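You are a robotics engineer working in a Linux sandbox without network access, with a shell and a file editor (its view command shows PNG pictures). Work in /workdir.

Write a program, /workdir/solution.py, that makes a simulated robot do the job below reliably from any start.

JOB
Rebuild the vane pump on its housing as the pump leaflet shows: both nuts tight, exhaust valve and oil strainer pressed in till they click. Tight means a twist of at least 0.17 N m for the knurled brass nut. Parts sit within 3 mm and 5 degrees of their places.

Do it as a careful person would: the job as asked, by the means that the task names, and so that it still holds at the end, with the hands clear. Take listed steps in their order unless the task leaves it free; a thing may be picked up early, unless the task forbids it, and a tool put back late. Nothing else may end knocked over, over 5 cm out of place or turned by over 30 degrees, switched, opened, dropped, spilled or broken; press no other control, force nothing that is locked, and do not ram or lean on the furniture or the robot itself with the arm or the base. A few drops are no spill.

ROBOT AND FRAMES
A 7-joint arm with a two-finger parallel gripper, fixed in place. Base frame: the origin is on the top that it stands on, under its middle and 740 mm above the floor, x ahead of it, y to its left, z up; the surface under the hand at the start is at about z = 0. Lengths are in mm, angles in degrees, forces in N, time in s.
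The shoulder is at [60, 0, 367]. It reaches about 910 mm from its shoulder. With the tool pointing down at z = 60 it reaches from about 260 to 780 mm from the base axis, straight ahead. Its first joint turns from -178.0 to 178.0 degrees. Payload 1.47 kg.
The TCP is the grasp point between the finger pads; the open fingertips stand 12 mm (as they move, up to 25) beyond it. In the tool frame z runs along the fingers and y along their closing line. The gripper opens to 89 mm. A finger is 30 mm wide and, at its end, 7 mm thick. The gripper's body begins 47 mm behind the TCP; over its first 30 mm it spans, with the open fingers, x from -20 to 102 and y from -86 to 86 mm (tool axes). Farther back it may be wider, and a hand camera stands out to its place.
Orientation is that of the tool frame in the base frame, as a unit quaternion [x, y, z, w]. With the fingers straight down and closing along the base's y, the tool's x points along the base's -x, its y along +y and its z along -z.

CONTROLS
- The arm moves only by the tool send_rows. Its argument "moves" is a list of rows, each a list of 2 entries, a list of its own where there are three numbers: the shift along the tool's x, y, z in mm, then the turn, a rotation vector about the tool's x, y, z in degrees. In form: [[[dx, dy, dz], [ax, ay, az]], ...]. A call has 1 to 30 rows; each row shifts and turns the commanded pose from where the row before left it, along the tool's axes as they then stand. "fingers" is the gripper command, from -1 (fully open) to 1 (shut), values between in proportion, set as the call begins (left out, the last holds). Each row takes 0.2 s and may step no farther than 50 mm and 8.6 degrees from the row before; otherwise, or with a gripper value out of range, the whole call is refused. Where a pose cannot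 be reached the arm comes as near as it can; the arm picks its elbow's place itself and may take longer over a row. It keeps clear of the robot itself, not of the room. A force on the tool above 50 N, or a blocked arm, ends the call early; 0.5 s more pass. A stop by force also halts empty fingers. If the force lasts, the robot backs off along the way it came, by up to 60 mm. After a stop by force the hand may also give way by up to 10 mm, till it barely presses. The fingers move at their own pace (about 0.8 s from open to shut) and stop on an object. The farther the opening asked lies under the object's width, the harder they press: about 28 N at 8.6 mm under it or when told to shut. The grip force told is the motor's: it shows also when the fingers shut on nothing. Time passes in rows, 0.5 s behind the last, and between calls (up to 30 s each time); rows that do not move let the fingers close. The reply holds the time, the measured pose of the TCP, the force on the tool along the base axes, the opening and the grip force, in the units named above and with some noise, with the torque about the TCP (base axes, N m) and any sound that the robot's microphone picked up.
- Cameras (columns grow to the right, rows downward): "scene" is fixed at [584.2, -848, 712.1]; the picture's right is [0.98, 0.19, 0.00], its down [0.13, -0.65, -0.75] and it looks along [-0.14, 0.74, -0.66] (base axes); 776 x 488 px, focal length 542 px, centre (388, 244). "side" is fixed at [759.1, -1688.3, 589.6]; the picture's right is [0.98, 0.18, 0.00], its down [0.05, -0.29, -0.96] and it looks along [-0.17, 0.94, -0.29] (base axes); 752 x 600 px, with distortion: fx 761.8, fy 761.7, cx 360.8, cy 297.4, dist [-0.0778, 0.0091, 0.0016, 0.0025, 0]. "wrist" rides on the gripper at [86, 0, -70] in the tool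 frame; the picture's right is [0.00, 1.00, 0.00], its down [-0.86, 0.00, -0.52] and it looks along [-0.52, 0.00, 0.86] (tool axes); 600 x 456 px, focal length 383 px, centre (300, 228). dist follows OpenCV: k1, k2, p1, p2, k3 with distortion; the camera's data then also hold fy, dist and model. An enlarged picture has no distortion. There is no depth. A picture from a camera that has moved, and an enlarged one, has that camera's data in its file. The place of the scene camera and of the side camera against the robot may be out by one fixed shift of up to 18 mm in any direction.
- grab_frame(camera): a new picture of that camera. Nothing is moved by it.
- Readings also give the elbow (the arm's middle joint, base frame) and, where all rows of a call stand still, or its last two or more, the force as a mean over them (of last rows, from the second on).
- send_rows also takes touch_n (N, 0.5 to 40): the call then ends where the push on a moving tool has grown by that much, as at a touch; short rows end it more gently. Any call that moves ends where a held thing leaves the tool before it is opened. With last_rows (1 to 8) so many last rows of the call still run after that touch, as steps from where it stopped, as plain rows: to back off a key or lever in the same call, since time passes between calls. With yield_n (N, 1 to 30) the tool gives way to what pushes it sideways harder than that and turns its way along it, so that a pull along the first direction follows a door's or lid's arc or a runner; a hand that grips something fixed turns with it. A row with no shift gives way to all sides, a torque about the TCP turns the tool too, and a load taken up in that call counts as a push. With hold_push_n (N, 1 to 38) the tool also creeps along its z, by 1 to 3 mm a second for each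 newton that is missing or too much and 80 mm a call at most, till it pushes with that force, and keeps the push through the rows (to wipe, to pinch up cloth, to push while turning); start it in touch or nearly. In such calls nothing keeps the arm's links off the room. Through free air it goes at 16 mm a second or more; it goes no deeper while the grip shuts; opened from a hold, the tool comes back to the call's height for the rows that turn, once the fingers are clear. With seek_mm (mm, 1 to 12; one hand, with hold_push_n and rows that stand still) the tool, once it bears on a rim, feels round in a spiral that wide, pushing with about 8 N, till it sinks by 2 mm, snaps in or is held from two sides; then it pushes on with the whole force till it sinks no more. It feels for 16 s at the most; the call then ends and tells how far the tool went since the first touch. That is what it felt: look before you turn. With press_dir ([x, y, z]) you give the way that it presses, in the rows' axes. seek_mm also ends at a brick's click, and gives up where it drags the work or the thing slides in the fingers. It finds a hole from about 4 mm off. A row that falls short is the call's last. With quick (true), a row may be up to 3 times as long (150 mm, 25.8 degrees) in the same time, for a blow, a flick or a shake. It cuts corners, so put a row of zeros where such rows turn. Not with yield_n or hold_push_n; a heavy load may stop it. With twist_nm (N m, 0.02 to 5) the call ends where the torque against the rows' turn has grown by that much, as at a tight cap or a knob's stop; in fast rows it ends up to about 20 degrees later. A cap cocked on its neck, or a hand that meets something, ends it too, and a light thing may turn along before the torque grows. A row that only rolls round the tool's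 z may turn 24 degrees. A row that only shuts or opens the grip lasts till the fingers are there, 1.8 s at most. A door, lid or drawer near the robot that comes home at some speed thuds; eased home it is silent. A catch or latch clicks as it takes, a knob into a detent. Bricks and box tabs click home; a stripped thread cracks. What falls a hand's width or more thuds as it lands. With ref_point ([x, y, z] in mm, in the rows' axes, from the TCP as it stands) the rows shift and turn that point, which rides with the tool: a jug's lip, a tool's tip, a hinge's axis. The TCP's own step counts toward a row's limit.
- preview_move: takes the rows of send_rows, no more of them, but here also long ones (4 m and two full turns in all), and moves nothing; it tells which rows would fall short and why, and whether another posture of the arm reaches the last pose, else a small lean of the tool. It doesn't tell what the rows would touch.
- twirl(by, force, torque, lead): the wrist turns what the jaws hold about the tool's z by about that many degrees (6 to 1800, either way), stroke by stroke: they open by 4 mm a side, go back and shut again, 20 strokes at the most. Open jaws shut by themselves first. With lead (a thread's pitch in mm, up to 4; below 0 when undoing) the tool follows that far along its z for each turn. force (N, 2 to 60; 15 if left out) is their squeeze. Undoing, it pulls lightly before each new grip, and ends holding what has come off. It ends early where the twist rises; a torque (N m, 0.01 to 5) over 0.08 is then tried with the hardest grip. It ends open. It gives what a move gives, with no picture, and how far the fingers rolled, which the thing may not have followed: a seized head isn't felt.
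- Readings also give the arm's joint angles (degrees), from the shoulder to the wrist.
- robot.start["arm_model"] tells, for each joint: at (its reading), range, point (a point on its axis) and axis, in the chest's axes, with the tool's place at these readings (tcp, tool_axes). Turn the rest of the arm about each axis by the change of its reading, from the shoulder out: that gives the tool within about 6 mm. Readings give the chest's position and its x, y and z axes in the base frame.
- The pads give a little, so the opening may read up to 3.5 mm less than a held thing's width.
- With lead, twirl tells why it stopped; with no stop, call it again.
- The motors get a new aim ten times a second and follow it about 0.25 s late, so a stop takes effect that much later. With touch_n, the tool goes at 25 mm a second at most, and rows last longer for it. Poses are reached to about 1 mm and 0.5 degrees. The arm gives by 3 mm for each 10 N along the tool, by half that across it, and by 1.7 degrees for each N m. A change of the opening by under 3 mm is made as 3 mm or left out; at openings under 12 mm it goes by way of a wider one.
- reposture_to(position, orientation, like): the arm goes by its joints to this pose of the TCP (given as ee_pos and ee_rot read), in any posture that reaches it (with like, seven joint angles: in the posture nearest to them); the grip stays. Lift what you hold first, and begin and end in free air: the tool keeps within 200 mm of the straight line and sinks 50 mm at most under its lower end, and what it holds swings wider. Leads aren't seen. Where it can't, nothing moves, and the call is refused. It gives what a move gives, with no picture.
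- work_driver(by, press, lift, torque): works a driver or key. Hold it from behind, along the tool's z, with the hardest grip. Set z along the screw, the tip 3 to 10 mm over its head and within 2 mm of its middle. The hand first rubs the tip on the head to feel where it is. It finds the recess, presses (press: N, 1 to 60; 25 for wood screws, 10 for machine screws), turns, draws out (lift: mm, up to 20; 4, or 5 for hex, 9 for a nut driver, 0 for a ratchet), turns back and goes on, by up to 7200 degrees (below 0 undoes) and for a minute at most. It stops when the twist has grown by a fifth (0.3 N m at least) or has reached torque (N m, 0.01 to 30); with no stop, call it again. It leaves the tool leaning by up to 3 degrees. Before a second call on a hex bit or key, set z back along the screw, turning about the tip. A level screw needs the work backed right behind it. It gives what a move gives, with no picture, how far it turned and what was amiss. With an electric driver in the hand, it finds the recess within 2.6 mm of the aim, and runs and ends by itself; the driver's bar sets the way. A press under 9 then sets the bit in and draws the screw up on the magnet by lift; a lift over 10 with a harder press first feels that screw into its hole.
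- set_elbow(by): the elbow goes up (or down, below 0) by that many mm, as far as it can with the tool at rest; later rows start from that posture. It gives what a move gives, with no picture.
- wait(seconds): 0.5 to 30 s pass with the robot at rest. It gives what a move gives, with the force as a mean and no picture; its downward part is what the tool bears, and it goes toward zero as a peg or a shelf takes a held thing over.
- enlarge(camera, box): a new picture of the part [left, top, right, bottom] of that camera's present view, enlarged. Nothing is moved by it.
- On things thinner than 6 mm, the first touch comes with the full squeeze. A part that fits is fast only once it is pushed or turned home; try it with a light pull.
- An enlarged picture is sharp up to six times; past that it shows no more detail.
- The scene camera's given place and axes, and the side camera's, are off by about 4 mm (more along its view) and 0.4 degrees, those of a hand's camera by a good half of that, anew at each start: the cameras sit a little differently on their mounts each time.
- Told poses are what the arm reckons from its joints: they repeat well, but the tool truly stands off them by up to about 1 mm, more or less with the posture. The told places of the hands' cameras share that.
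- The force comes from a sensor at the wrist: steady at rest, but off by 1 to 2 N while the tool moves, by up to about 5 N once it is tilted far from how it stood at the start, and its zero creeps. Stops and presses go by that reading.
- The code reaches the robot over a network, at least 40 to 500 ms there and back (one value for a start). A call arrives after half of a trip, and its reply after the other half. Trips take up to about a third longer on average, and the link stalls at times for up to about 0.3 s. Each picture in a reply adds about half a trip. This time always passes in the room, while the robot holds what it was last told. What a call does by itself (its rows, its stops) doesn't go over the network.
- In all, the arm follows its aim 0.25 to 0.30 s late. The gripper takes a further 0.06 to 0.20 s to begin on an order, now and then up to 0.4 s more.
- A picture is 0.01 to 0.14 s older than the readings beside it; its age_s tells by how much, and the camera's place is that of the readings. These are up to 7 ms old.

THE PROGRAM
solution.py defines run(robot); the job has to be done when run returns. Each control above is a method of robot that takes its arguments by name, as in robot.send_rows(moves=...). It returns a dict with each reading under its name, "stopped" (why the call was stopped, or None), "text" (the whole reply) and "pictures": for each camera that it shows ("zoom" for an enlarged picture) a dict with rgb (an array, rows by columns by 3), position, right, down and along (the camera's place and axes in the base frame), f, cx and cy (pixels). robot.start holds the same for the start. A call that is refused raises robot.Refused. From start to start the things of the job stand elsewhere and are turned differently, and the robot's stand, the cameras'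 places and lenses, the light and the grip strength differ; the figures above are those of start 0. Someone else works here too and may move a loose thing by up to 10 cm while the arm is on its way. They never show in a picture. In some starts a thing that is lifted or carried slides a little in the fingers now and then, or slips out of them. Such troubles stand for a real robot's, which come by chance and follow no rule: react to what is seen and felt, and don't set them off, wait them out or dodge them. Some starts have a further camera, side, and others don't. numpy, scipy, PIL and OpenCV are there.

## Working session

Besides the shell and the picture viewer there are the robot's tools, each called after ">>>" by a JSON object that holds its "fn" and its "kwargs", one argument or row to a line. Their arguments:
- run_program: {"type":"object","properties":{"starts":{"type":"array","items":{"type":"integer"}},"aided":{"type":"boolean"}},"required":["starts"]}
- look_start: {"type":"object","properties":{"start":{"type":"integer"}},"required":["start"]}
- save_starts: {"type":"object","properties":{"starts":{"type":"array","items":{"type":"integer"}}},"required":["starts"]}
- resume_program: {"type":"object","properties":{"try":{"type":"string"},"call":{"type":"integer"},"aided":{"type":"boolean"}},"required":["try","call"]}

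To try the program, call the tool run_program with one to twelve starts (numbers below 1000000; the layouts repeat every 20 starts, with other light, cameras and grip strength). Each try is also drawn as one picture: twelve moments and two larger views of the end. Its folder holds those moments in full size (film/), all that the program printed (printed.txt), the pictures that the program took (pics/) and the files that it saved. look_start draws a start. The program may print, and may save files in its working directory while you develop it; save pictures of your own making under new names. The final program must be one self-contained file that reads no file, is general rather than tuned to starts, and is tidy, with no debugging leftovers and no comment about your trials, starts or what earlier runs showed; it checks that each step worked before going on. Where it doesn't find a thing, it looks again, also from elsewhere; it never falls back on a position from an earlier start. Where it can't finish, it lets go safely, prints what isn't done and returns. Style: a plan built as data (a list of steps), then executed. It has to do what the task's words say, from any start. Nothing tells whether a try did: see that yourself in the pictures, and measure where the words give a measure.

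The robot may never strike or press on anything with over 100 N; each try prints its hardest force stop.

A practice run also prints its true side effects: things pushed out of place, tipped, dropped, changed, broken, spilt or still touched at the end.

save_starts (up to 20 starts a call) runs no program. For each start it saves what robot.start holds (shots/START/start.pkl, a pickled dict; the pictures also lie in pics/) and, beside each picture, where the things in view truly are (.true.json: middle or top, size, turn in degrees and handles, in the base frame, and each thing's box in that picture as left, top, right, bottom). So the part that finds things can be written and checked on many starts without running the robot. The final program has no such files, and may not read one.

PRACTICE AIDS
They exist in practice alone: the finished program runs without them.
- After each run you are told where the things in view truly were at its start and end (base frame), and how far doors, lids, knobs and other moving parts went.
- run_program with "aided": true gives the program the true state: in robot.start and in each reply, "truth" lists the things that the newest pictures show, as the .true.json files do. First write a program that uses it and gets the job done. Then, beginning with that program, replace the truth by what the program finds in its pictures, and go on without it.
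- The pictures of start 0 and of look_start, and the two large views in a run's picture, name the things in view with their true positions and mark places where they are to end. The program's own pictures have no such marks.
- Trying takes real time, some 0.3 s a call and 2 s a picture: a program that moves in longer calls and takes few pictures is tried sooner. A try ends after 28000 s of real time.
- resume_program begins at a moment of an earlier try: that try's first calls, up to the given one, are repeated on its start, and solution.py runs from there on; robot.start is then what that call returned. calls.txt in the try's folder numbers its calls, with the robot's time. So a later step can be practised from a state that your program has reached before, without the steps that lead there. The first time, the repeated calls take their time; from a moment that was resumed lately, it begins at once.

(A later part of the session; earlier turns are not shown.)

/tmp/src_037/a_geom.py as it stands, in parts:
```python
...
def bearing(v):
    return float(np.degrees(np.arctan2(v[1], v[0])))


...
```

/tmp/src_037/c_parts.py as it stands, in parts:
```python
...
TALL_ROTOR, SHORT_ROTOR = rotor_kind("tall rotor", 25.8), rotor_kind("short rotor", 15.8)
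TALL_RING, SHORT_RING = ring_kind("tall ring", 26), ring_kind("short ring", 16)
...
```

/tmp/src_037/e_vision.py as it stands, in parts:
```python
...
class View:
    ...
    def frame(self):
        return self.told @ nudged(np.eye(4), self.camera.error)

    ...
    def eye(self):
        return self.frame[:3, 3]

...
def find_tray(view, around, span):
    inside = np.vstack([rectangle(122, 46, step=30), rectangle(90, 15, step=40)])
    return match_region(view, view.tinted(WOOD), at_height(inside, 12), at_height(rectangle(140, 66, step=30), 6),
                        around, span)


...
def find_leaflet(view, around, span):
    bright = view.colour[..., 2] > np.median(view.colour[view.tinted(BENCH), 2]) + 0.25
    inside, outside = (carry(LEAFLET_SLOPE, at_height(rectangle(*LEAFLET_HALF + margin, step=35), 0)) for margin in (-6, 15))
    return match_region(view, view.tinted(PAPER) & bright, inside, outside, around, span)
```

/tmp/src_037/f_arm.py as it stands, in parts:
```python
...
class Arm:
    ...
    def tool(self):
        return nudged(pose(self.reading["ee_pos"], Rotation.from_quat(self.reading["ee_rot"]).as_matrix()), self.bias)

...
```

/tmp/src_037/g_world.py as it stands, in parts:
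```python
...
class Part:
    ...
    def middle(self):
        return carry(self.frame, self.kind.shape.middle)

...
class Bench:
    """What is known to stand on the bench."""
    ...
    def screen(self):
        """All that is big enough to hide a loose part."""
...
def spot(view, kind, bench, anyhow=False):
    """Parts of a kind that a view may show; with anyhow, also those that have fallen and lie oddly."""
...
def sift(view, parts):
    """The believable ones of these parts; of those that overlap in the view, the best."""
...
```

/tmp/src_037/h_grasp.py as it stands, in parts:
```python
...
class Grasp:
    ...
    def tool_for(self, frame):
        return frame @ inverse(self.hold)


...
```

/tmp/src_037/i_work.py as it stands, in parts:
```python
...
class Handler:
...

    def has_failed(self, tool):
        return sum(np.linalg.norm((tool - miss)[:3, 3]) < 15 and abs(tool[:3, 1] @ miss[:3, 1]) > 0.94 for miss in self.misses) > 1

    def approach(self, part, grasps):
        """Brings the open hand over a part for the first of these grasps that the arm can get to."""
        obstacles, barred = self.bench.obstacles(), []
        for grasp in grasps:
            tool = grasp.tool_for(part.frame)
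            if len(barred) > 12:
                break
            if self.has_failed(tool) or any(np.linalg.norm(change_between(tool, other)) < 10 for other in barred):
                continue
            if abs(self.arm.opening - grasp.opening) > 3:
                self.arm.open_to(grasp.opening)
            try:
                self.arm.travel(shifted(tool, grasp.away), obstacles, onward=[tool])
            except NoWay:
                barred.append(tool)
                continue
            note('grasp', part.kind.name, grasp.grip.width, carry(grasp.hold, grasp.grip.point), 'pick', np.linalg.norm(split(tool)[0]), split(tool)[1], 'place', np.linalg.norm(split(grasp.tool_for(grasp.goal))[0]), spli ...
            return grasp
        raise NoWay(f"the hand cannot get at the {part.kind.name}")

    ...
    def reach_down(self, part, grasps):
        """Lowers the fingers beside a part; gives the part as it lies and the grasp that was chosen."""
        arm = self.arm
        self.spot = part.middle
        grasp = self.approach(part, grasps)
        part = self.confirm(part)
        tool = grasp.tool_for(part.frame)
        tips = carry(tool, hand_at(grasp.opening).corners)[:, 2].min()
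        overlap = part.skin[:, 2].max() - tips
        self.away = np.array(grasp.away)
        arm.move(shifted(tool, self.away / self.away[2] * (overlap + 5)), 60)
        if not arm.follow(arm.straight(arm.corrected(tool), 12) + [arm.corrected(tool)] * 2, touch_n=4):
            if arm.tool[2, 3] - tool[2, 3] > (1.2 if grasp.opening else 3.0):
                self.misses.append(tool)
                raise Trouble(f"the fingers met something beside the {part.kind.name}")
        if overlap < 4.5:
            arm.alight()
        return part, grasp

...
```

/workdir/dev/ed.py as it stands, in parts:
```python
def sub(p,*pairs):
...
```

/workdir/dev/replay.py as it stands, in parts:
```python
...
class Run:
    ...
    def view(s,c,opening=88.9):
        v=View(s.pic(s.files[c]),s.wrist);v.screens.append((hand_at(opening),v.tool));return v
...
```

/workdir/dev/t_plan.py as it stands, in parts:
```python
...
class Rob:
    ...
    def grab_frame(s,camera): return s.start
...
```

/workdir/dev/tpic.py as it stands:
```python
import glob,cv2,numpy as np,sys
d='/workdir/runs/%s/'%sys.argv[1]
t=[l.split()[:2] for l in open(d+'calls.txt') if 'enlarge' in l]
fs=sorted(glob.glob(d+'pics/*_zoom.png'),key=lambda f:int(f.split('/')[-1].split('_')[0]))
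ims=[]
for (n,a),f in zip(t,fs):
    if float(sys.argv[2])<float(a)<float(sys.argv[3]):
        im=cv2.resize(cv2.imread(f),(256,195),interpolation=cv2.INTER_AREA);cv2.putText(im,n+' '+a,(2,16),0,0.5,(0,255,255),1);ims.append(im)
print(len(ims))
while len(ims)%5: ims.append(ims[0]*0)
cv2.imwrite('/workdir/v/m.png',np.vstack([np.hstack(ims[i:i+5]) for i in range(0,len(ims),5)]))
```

View /workdir/v/m1.png

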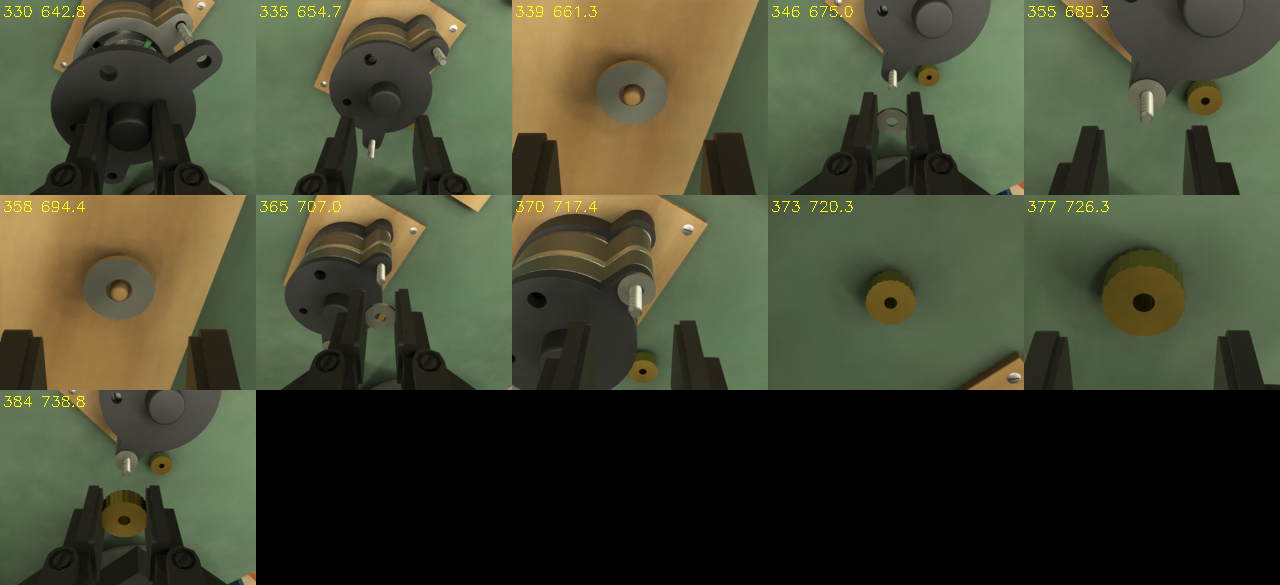

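View /workdir/v/m.png

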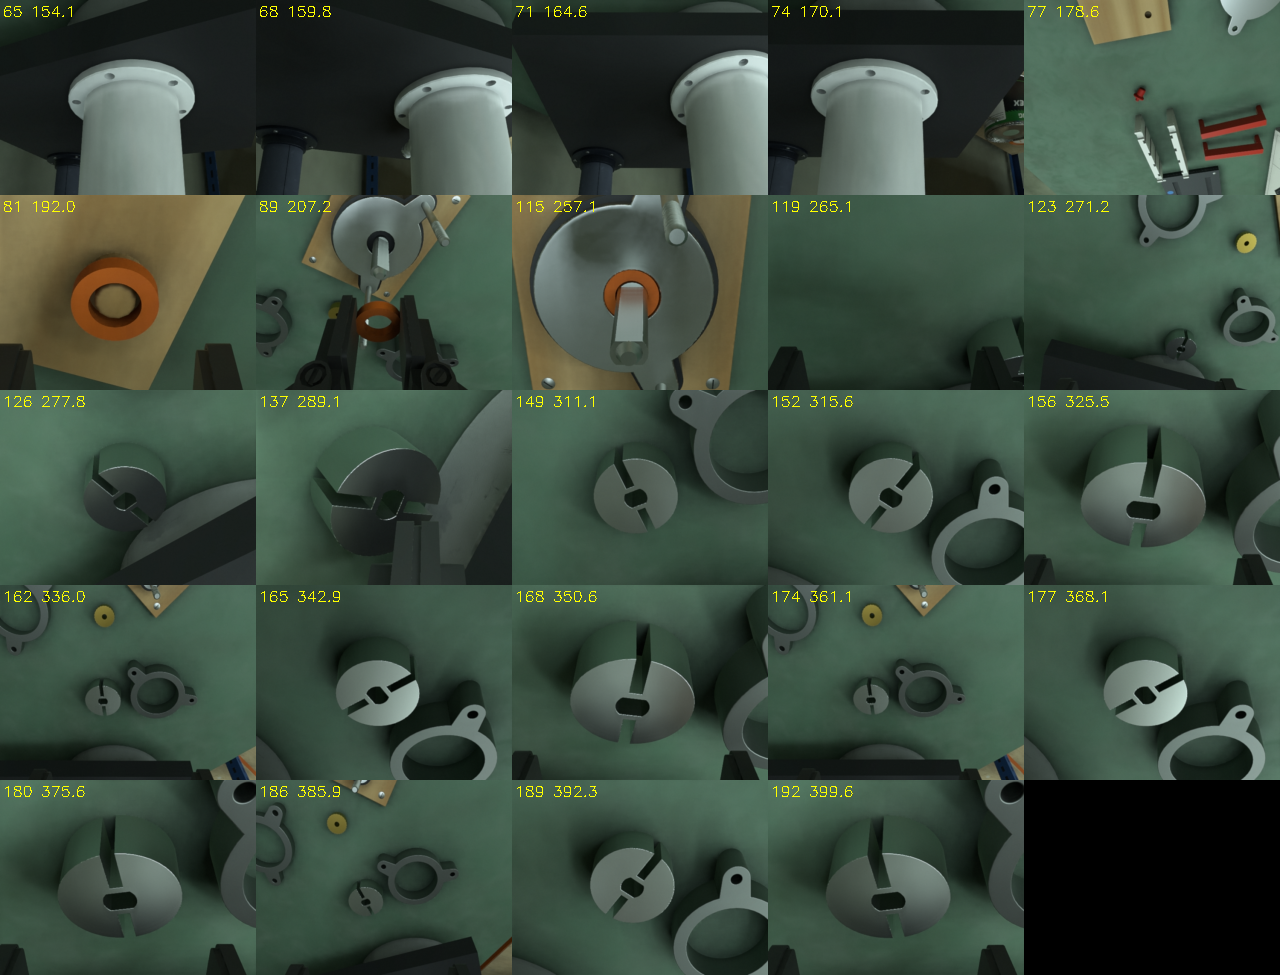

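```bash
cd /workdir && python3 dev/tpic.py 037_start139 585 640; cat > /tmp/t2.py <<'E'
exec(open('/workdir/dev/replay.py').read())
R=Run('037_start134')
b=Bench(np.array([60,0,367.]));b.pump=R.pump;b.tray=find_tray(R.overview,R.base[:3,3],400)[0];b.leaflet=find_leaflet(R.overview,R.base[:3,3],420)[0]
print([c for c in R.calls if c<230])
for c in [c for c in R.calls[7:] if c<65]+[123,162,174,186]:
    v=R.view(c);v.screens.append((b.screen(),np.eye(4)))
    for p in sift(v,[p for k in (TALL_RING,SHORT_RING,TALL_ROTOR) for p in spot(v,k,b,False)]):
        if np.linalg.norm(p.middle[:2]-(233,-40))<130: print(c,p.kind.name,p.middle,round(bearing(p.frame[:3,0])),round(p.quality,2))
for c in (156,168,180,192,204):
    if c in R.calls: t=R.view(c).tool;print(c,t[:3,3],t[:3,1],t[:3,2])
E
python3 /tmp/t2.py
```

```text
6
[4, 7, 10, 13, 16, 20, 23, 26, 29, 32, 35, 38, 43, 48, 51, 55, 58, 62, 65, 68, 71, 74, 77, 81, 89, 115, 119, 123, 126, 137, 149, 152, 156, 162, 165, 168, 174, 177, 180, 186, 189, 192, 198, 201, 204, 211, 223, 228]
26 tall ring [235.5  -74.84  13.  ] 63 0.8
32 tall rotor [214.6   81.06  12.9 ] 5 0.86
35 tall ring [235.98 -72.17  13.  ] 63 0.82
35 tall rotor [215.97  82.82  12.9 ] 5 0.75
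58 tall ring [233.68 -74.04  13.  ] 63 0.84
123 tall ring [234.81 -71.9   13.  ] 63 0.83
123 tall rotor [153.55  11.53  12.9 ] 3 0.81
162 tall rotor [225.71  10.51  12.9 ] 3 0.86
162 tall ring [234.56 -72.62  13.  ] 63 0.82
174 tall rotor [225.61  10.44  12.9 ] 3 0.86
174 tall ring [234.55 -72.72  13.  ] 63 0.8
186 tall ring [234.83 -72.95  13.  ] 63 0.85
186 tall rotor [226.16  10.07  12.9 ] 3 0.81
156 [228.93  11.57  79.96] [ 0.23 -0.97  0.  ] [-0.27 -0.07 -0.96]
168 [229.26  12.47  80.41] [ 0.23 -0.97  0.  ] [-0.26 -0.06 -0.96]
180 [229.76  11.5   80.11] [-0.12 -0.99 -0.  ] [-0.27  0.03 -0.96]
192 [229.3    9.99  80.47] [-0.12 -0.99  0.  ] [-0.27  0.03 -0.96]
204 [226.23  18.48  79.35] [ 0.99 -0.12  0.  ] [-0.06 -0.53 -0.85]
```

View /workdir/v/m.png

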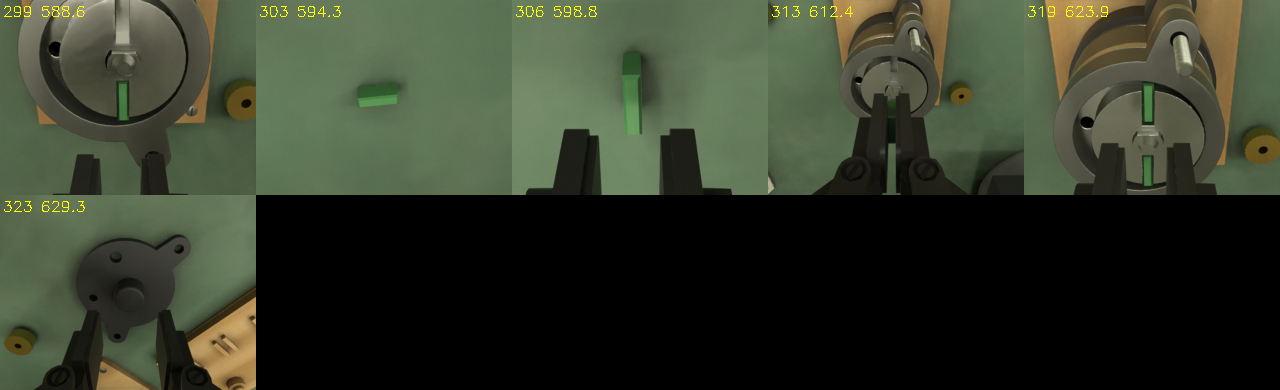

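```bash
cd /workdir && sed -n 1,135p src/h_grasp.py
```

```text
# ---------------------------------------------------------------- choosing a grasp

HOVER = 45.0
TIP_CLEARANCE = 1.0
PUSH, DRAG = Grip((0, 0, 0), 0, 0, 0), Grip((0, 0, 0), 0, 0, 1.3)


@dataclass
class Grasp:
    """hold is the part's pose in the tool frame; goal is its pose when it is let go; away leads from the part to free air."""
    grip: Grip
    hold: np.ndarray
    goal: np.ndarray
    away: tuple = (0.0, 0.0, HOVER)

    @property
    def opening(self):
        return self.grip.width and min(FULL_OPENING, max(12.5, self.grip.width + 2 * self.grip.gap))

    def tool_for(self, frame):
        return frame @ inverse(self.hold)


class Planner:
    """Finds the ways in which a part can be taken from where it lies.

    In the pump it is to be let go at seat, after a way down of length rise, with the fingertips above level.
    """
    TILTS = range(-64, 65, 8)

    def __init__(self, kinematics, bench, part, seat, level, rise):
        self.kinematics, self.part, self.seat, self.level, self.rise = kinematics, part, seat, level, rise
        self.bench, self.obstacles, self.screen = bench, bench.obstacles(but=part), bench.screen()
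        self.floor = min(part.floor, bench.floor_at(part.middle))
        self.rooms = {}

    def strain(self, tool, slope=0.1):
        """How awkward a tool pose is for the arm; the fingers' closing line may slope by that much at most."""
        if tool[2, 2] > -0.39 or abs(tool[2, 1]) > slope or not self.kinematics.within_reach(tool):
            return np.inf
        lean, heading = split(tool)
        roll = abs(wrap(self.kinematics.azimuth(tool) - heading))
        return np.linalg.norm(lean) + 0.03 * roll + 0.5 * max(0.0, roll - 140)

    def directions(self, grip):
        """The turns of the tool, in the part's frame, that give a grip, with their strain at the pick."""
        frame, slope = self.part.frame, min(0.5, 0.1 + np.radians(self.part.tilt))
        for (rank, way), sign in product(enumerate(grip.ways or level_ways(range(0, 180, 15))), (1, -1)):
            closing = frame[:3, :3] @ way * sign
            for tilt in self.TILTS if abs(closing[2]) < slope else ():
                along = turn(closing * tilt) @ unit(closing * closing[2] - EZ)
                rotation = np.column_stack([np.cross(closing, along), closing, along])
                tool = pose(carry(frame, grip.point) - along * (tip_length(grip.width) - grip.least), rotation)
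                strain = self.strain(tool, slope)
                if np.isfinite(strain):
                    yield frame[:3, :3].T @ rotation, strain + 0.3 * rank * bool(grip.ways)

    def options(self, grips, goals, floor):
        """All grasps in which the fingertips stay above the floors at both ends, with their costs."""
        for grip in grips:
            offsets, span = np.array(grip.offsets, float), grip.width / 2 + grip.gap + 7
            for rotation, strain in self.directions(grip):
                fingers = pose(grip.point, rotation)
                hold = pose(EZ * tip_length(grip.width)) @ inverse(fingers)
                for goal in goals:
                    cost, depths = strain + 1.5 * self.strain(goal @ fingers), grip.depth
                    if not np.isfinite(cost):
                        continue
                    for frame, level in ((self.part.frame, self.floor), (goal, floor)):
                        across, aslant, along, height = frame[2] @ fingers
                        corners = height - offsets * across - FINGER_HALF_WIDTH * abs(across) - span * abs(aslant)
                        depths = np.minimum(depths, (corners - level - TIP_CLEARANCE) / -along)
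                    for offset, deepest in zip(offsets, depths):
                        for depth in np.arange(deepest, grip.least - 0.01, -8):
                            yield (cost + max(offset / 2, -2 * offset) + 40 * (1 - depth / grip.depth),
                                   Grasp(grip, shifted(hold, (offset, 0, -depth)), goal))

    def room(self, grasp, frame, away):
        """The room that the hand has at a pose of the part and on the way away from it; below 0 if the arm can't."""
        tool, away = grasp.tool_for(frame), np.array(away)
        key = (*tool[:3, 3].round(), *tool[:3, :2].round(2).flat, *away, grasp.opening)
        if key not in self.rooms:
            room = carry(tool, hand_at(grasp.opening).body)[:, 2].min() - 3
            for gone in np.arange(0, np.linalg.norm(away) - 5, 15):
                for width in {grasp.opening, grasp.grip.width} if room > 0 else ():
                    room = min(room, self.obstacles.hand_room(hand_at(width), shifted(tool, unit(away) * gone)))
            for end in (tool, shifted(tool, away)):
                if room > 0:
                    joints = self.kinematics.natural(end)
                    if not self.kinematics.allows(joints, 5) or self.obstacles.link_room(self.kinematics.link_points(joints)) < 0:
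                        room = -1.0
            self.rooms[key] = room
        return self.rooms[key]

    def grasps(self, grips, goals, floor=0.0, rise=HOVER):
        """Workable grasps, best first. rise is the length of the way down to the goals."""
        found, skin = [], self.part.kind.shape.skin[::3]
        for cost, grasp in sorted(self.options(grips, goals, floor), key=lambda option: option[0]):
            if len(found) >= 12 and (cost > min(total for total, _ in found) or len(found) >= 60):
                break
            pick = self.room(grasp, self.part.frame, grasp.away)
            place = self.room(grasp, grasp.goal, EZ * rise) if pick > 0.7 else -1.0
            if place > 0.7 and hand_at(grasp.grip.width).distance(carry(grasp.hold, skin)).min() > -0.3:
                eye = (grasp.tool_for(self.part.frame) @ CAMERA)[:3, 3] + EZ * HOVER
                hidden = self.screen.hides(carry(self.part.frame, skin), eye).mean()
                found.append((cost + 60 / pick + 20 / place + 40 * hidden, grasp))
        return [grasp for _, grasp in sorted(found, key=lambda option: option[0])]

    def fitting_grasps(self):
        kind = self.part.kind
        twins = [pose(yaw=yaw) for yaw in range(0, 360, 15)] if kind.round else kind.twins
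        return self.grasps([grip for grip in kind.grips if grip.fitting], [self.seat @ twin for twin in twins], self.level, self.rise)

    def rough_grips(self):
        """Grips of a lying round part by its two outermost points in any level direction."""
        frame, skin = self.part.frame, self.part.kind.shape.skin
        for way in level_ways(range(0, 180, 6)) @ frame[:3, :3]:
            extent = skin @ way
            ends = [skin[abs(extent - end) < 0.3].mean(0) for end in (extent.min(), extent.max())]
            if angle_between(way, ends[1] - ends[0]) < 25:
                yield Grip(np.mean(ends, 0), np.ptp(extent), 3, 7, [way], 3.5, (0, 4, -4, 7, -7, 9, -9))

    def layings(self, rest, place, drop=0.0):
        kind = self.part.kind
        return [kind.resting(rest, place, drop, yaw) @ twin for yaw in range(0, 360, 20) for twin in kind.twins]

    def turnings(self, places):
        """Grips and goals that set the part down turned further upright."""
        kind = self.part.kind
        for rest, drop, place in product(range(kind.stemmed, self.part.rest), (0.0, 4.5), places):
            yield kind.grips, self.layings(rest, place, drop)

    def shiftings(self, places):
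        """Grips and goals that set the part down as it lies."""
        kind, rotation = self.part.kind, self.part.frame[:3, :3]
```

```bash
cd /workdir && sed -n 1,62p src/d_hand.py; grep -n "rotor" src/c_parts.py; sed -n 155,162p runs/037_start134/calls.txt; cat > solution.py <<'E'
def run(robot):
    s=robot.start
    print({k:s[k] for k in ('ee_pos','ee_rot','wrist_force','moment','opening','stopped')})
    robot.grab_frame(camera='wrist')
E
```

```text
# ---------------------------------------------------------------- the robot's body

FULL_OPENING = 88.9
FINGER_HALF_WIDTH = 15.0
CAMERA = pose((85.5, 0, -70.6), np.array([[0, -0.8557, -0.5175], [1, 0, 0], [0, -0.5175, 0.8557]]))


def tip_length(opening):
    """How far the fingertips stand beyond the TCP; the fingers swing on 55 mm links."""
    return float(np.sqrt(55 ** 2 - (opening / 2 - 9) ** 2) - 30)


class Hand:
    """The gripper at one opening, as boxes in the tool frame."""

    def __init__(self, opening):
        tip, pad = tip_length(opening), opening / 2
        finger = [(-15, 15, pad, pad + 7, tip - 20, tip), (-15.5, 15.5, pad, pad + 14, tip - 42, tip - 17),
                  (-20, 20, pad, pad + 27, tip - 75, tip - 36), (-9, 9, pad, 56 + 0.68 * pad, -60 - 0.62 * pad, tip - 52)]
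        body = [(-21, 21, -54, 54, -95, -47), (-17, 17, -53, 53, -150, -95), (-30, 30, -40, 40, -150, -58),
                (-38, 38, -25, 25, -150, -95), (-57, -30, -18, 18, -118, -76),
                (68, 104, -18, 18, -92, -52), (30, 80, -8, 8, -122, -75)]
        boxes = np.array(finger + [(a, b, -d, -c, e, f) for a, b, c, d, e, f in finger] + body)
        self.centres, self.halves = (boxes[:, 1::2] + boxes[:, ::2]) / 2, (boxes[:, 1::2] - boxes[:, ::2]) / 2
        self.corners = (self.centres[:, None] + self.halves[:, None] * CORNERS).reshape(-1, 3)
        self.body = self.corners[-len(body) * len(CORNERS):]

    def distance(self, points):
        """Distance of each point from the hand, below zero inside."""
        centres, halves = np.float32([self.centres.T, self.halves.T])[..., None]
        beyond = abs(np.ascontiguousarray(points.T, np.float32)[:, None] - centres) - halves
        return (np.sqrt((np.maximum(beyond, 0) ** 2).sum(0)) + np.minimum(beyond.max(0), 0)).min(0)

    def hides(self, points, eye):
        """For each point, whether a finger lies between it and the eye, or nearly."""
        centres, halves = self.centres[:8], self.halves[:8] + 0.7
        way = (eye - points)[:, None] + 1e-9
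        a, b = (centres - halves - points[:, None]) / way, (centres + halves - points[:, None]) / way
        return (np.minimum(a, b).max(2).clip(0) < np.maximum(a, b).min(2).clip(None, 1)).any(1)


hand_at = lru_cache(64)(Hand)


class Kinematics:
    """The arm's model, as the robot gives it."""

    def __init__(self, start):
        model = start["arm_model"]
        chest = pose(start["chest position"], np.transpose(start["chest axes"]))
        self.zero, self.limits = np.array(model["at"]), np.array(model["range"])
        self.points, self.axes = carry(chest, model["point"]), unit(np.array(model["axis"]) @ chest[:3, :3].T)
        self.tool = chest @ pose(model["tcp"], np.transpose(model["tool_axes"]))
        self.shoulder = self.points[0]

    def forward(self, joints):
        """The tool's pose, a point on each joint's axis, and the axes."""
        frame, points, axes = np.eye(4), [], []
        for point, axis, angle in zip(self.points, self.axes, joints - self.zero):
            points.append(carry(frame, point))
            axes.append(frame[:3, :3] @ axis)
            rotation = turn(axis * angle)
34:def rotor_shape(height):
136:def rotor_kind(name, height):
138:    return Kind(name, rotor_shape(height), [grip], STEEL, (EZ, EY), (EX, EY, EZ), circles=[27])
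162:TALL_ROTOR, SHORT_ROTOR = rotor_kind("tall rotor", 25.8), rotor_kind("short rotor", 15.8)
155 325.2 s send_rows
156 325.5 s enlarge
157 327.5 s send_rows
158 330.1 s send_rows
159 332.2 s send_rows
160 332.6 s preview_move
161 335.6 s send_rows
162 336.0 s enlarge
```

>>> {"fn": "resume_program", "kwargs": {
  "try": "037_start134",
  "call": 158
}}

```text
start 134: the program ran to its end; ended at 331 s after 1 calls; force stops 0; side effects: vp tall stator is still touched; picture: runs/038_start134/film.png
truly, at the start (base frame, mm): orange shaft seal middle [519.0, -208.0, 23.0], turned -49.0 degrees; tall slotted rotor middle [213.0, 82.0, 13.0], turned 5.0 degrees; tall stator ring middle [233.0, -73.0, 13.0], turned 63.0 degrees; tall brown vane middle [553.0, -159.0, 25.0], turned 41.0 degrees; tall brown vane middle [579.0, -189.0, 25.0], turned 41.0 degrees; short slotted rotor middle [358.0, 290.0, 8.0], turned 132.0 degrees; short stator ring middle [352.0, 113.0, 8.0], turned -36.0 degrees; short green vane middle [494.0, -317.0, 8.0], turned 118.0 degrees; short green vane middle [426.0, -258.0, 8.0], turned 115.0 degrees; flat middle plate middle [780.0, -223.0, 15.0], turned -52.0 degrees; black end cover middle [648.0, -111.0, 11.0], turned -38.0 degrees; small steel washer middle [564.0, -261.0, 21.0], turned -49.0 degrees; small steel washer middle [604.0, -306.0, 21.0], turned -49.0 degrees; knurled brass nut middle [511.0, 34.0, 8.0], turned -120.0 degrees; knurled brass nut middle [343.0, 2.0, 8.0], turned -58.0 degrees; red exhaust valve middle [741.0, -439.0, 9.0], turned 91.0 degrees
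truly, at the end (base frame, mm): orange shaft seal middle [432.0, -78.0, 31.0], turned -57.0 degrees; tall slotted rotor middle [224.0, 10.0, 13.0], turned 3.0 degrees; tall stator ring middle [233.0, -73.0, 13.0], turned 63.0 degrees; tall brown vane middle [553.0, -159.0, 25.0], turned 41.0 degrees; tall brown vane middle [579.0, -189.0, 25.0], turned 41.0 degrees; short slotted rotor middle [358.0, 290.0, 8.0], turned 132.0 degrees; short stator ring middle [352.0, 113.0, 8.0], turned -36.0 degrees; short green vane middle [494.0, -317.0, 8.0], turned 118.0 degrees; short green vane middle [426.0, -258.0, 8.0], turned 115.0 degrees; flat middle plate middle [780.0, -223.0, 15.0], turned -52.0 degrees; black end cover middle [648.0, -111.0, 11.0], turned -38.0 degrees; small steel washer middle [564.0, -261.0, 21.0], turned -49.0 degrees; small steel washer middle [604.0, -306.0, 21.0], turned -49.0 degrees; knurled brass nut middle [511.0, 34.0, 8.0], turned -120.0 degrees; knurled brass nut middle [343.0, 2.0, 8.0], turned -58.0 degrees; red exhaust valve middle [741.0, -439.0, 9.0], turned 91.0 degrees
{'ee_pos': [228.4, 11.6, 38.6], 'ee_rot': [0.984, 0.116, -0.138, 0.017], 'wrist_force': [0.0, 0.0, 0.0], 'moment': [0.0, -0.02, -0.02], 'opening': 64.4, 'stopped': "stopped in row 9: the force on the tool changed by as much as was asked; the commanded pose now lies on the row's line, as far along as the tool got"}
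```

```bash
cd /workdir && cp /tmp/solution_037.py solution.py; ls runs | tail -2; ls runs/038*/pics | tail -4
```

```text
037_start139
038_start134
194_wrist.json
194_wrist.png
```

```bash
cd /workdir && cat > /tmp/e.py <<'E'
exec(open('/workdir/dev/ed.py').read())
sub('i_work.py',
('''    def has_failed(self, tool):
        return sum(np.linalg.norm((tool - miss)[:3, 3]) < 15 and abs(tool[:3, 1] @ miss[:3, 1]) > 0.94 for miss in self.misses) > 1
''','''    def misses_at(self, tool):
        return sum(np.linalg.norm((tool - miss)[:3, 3]) < 15 and abs(tool[:3, 1] @ miss[:3, 1]) > 0.94 for miss in self.misses)
'''),
('if self.has_failed(tool) or any(','if self.misses_at(tool) > 1 or any('),
('''        arm = self.arm
        part, grasp = self.reach_down(part, grasps)
''','''        arm = self.arm
        untried_first = sorted(grasps, key=lambda grasp: self.misses_at(grasp.tool_for(part.frame)))
        part, grasp = self.reach_down(part, untried_first)
'''))
E
python3 /tmp/e.py; grep -n has_failed src/* dev/*.py | head; python3 dev/build.py; sed -n '/def bear/,/def worm/p' src/f_arm.py
```

```text
2593 lines
    def bear(self, force, till=lambda: False):
        """Pushes straight down in small steps up to a force, easing any pull to the side."""
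        start = self.tool
        for _ in range(14):
            if self.force[2] > force - 2.5 or till():
                return
            aside = (0.5 * (start - self.tool)[:3, 3] + 0.12 * self.force) * (1, 1, 0)
            arrived = self.follow([shifted(self.aim, aside - EZ * min(2.5, 0.22 * (force - self.force[2])))] * 4)
            note('    bear', (self.tool - start)[:3, 3], (self.aim - start)[:3, 3], self.force, self.opening)
            if not arrived:
                return

    def alight(self):
        """Sinks the last millimetres, till the fingertips rest lightly on the floor."""
        for _ in range(7):
            if self.force[2] < 0.8:
                self.follow([shifted(self.aim, -EZ * 0.6)] * 2)
                note('    alight', self.tool[2, 3], self.force)

    def worm(self, force, twist=np.eye(4)):
```

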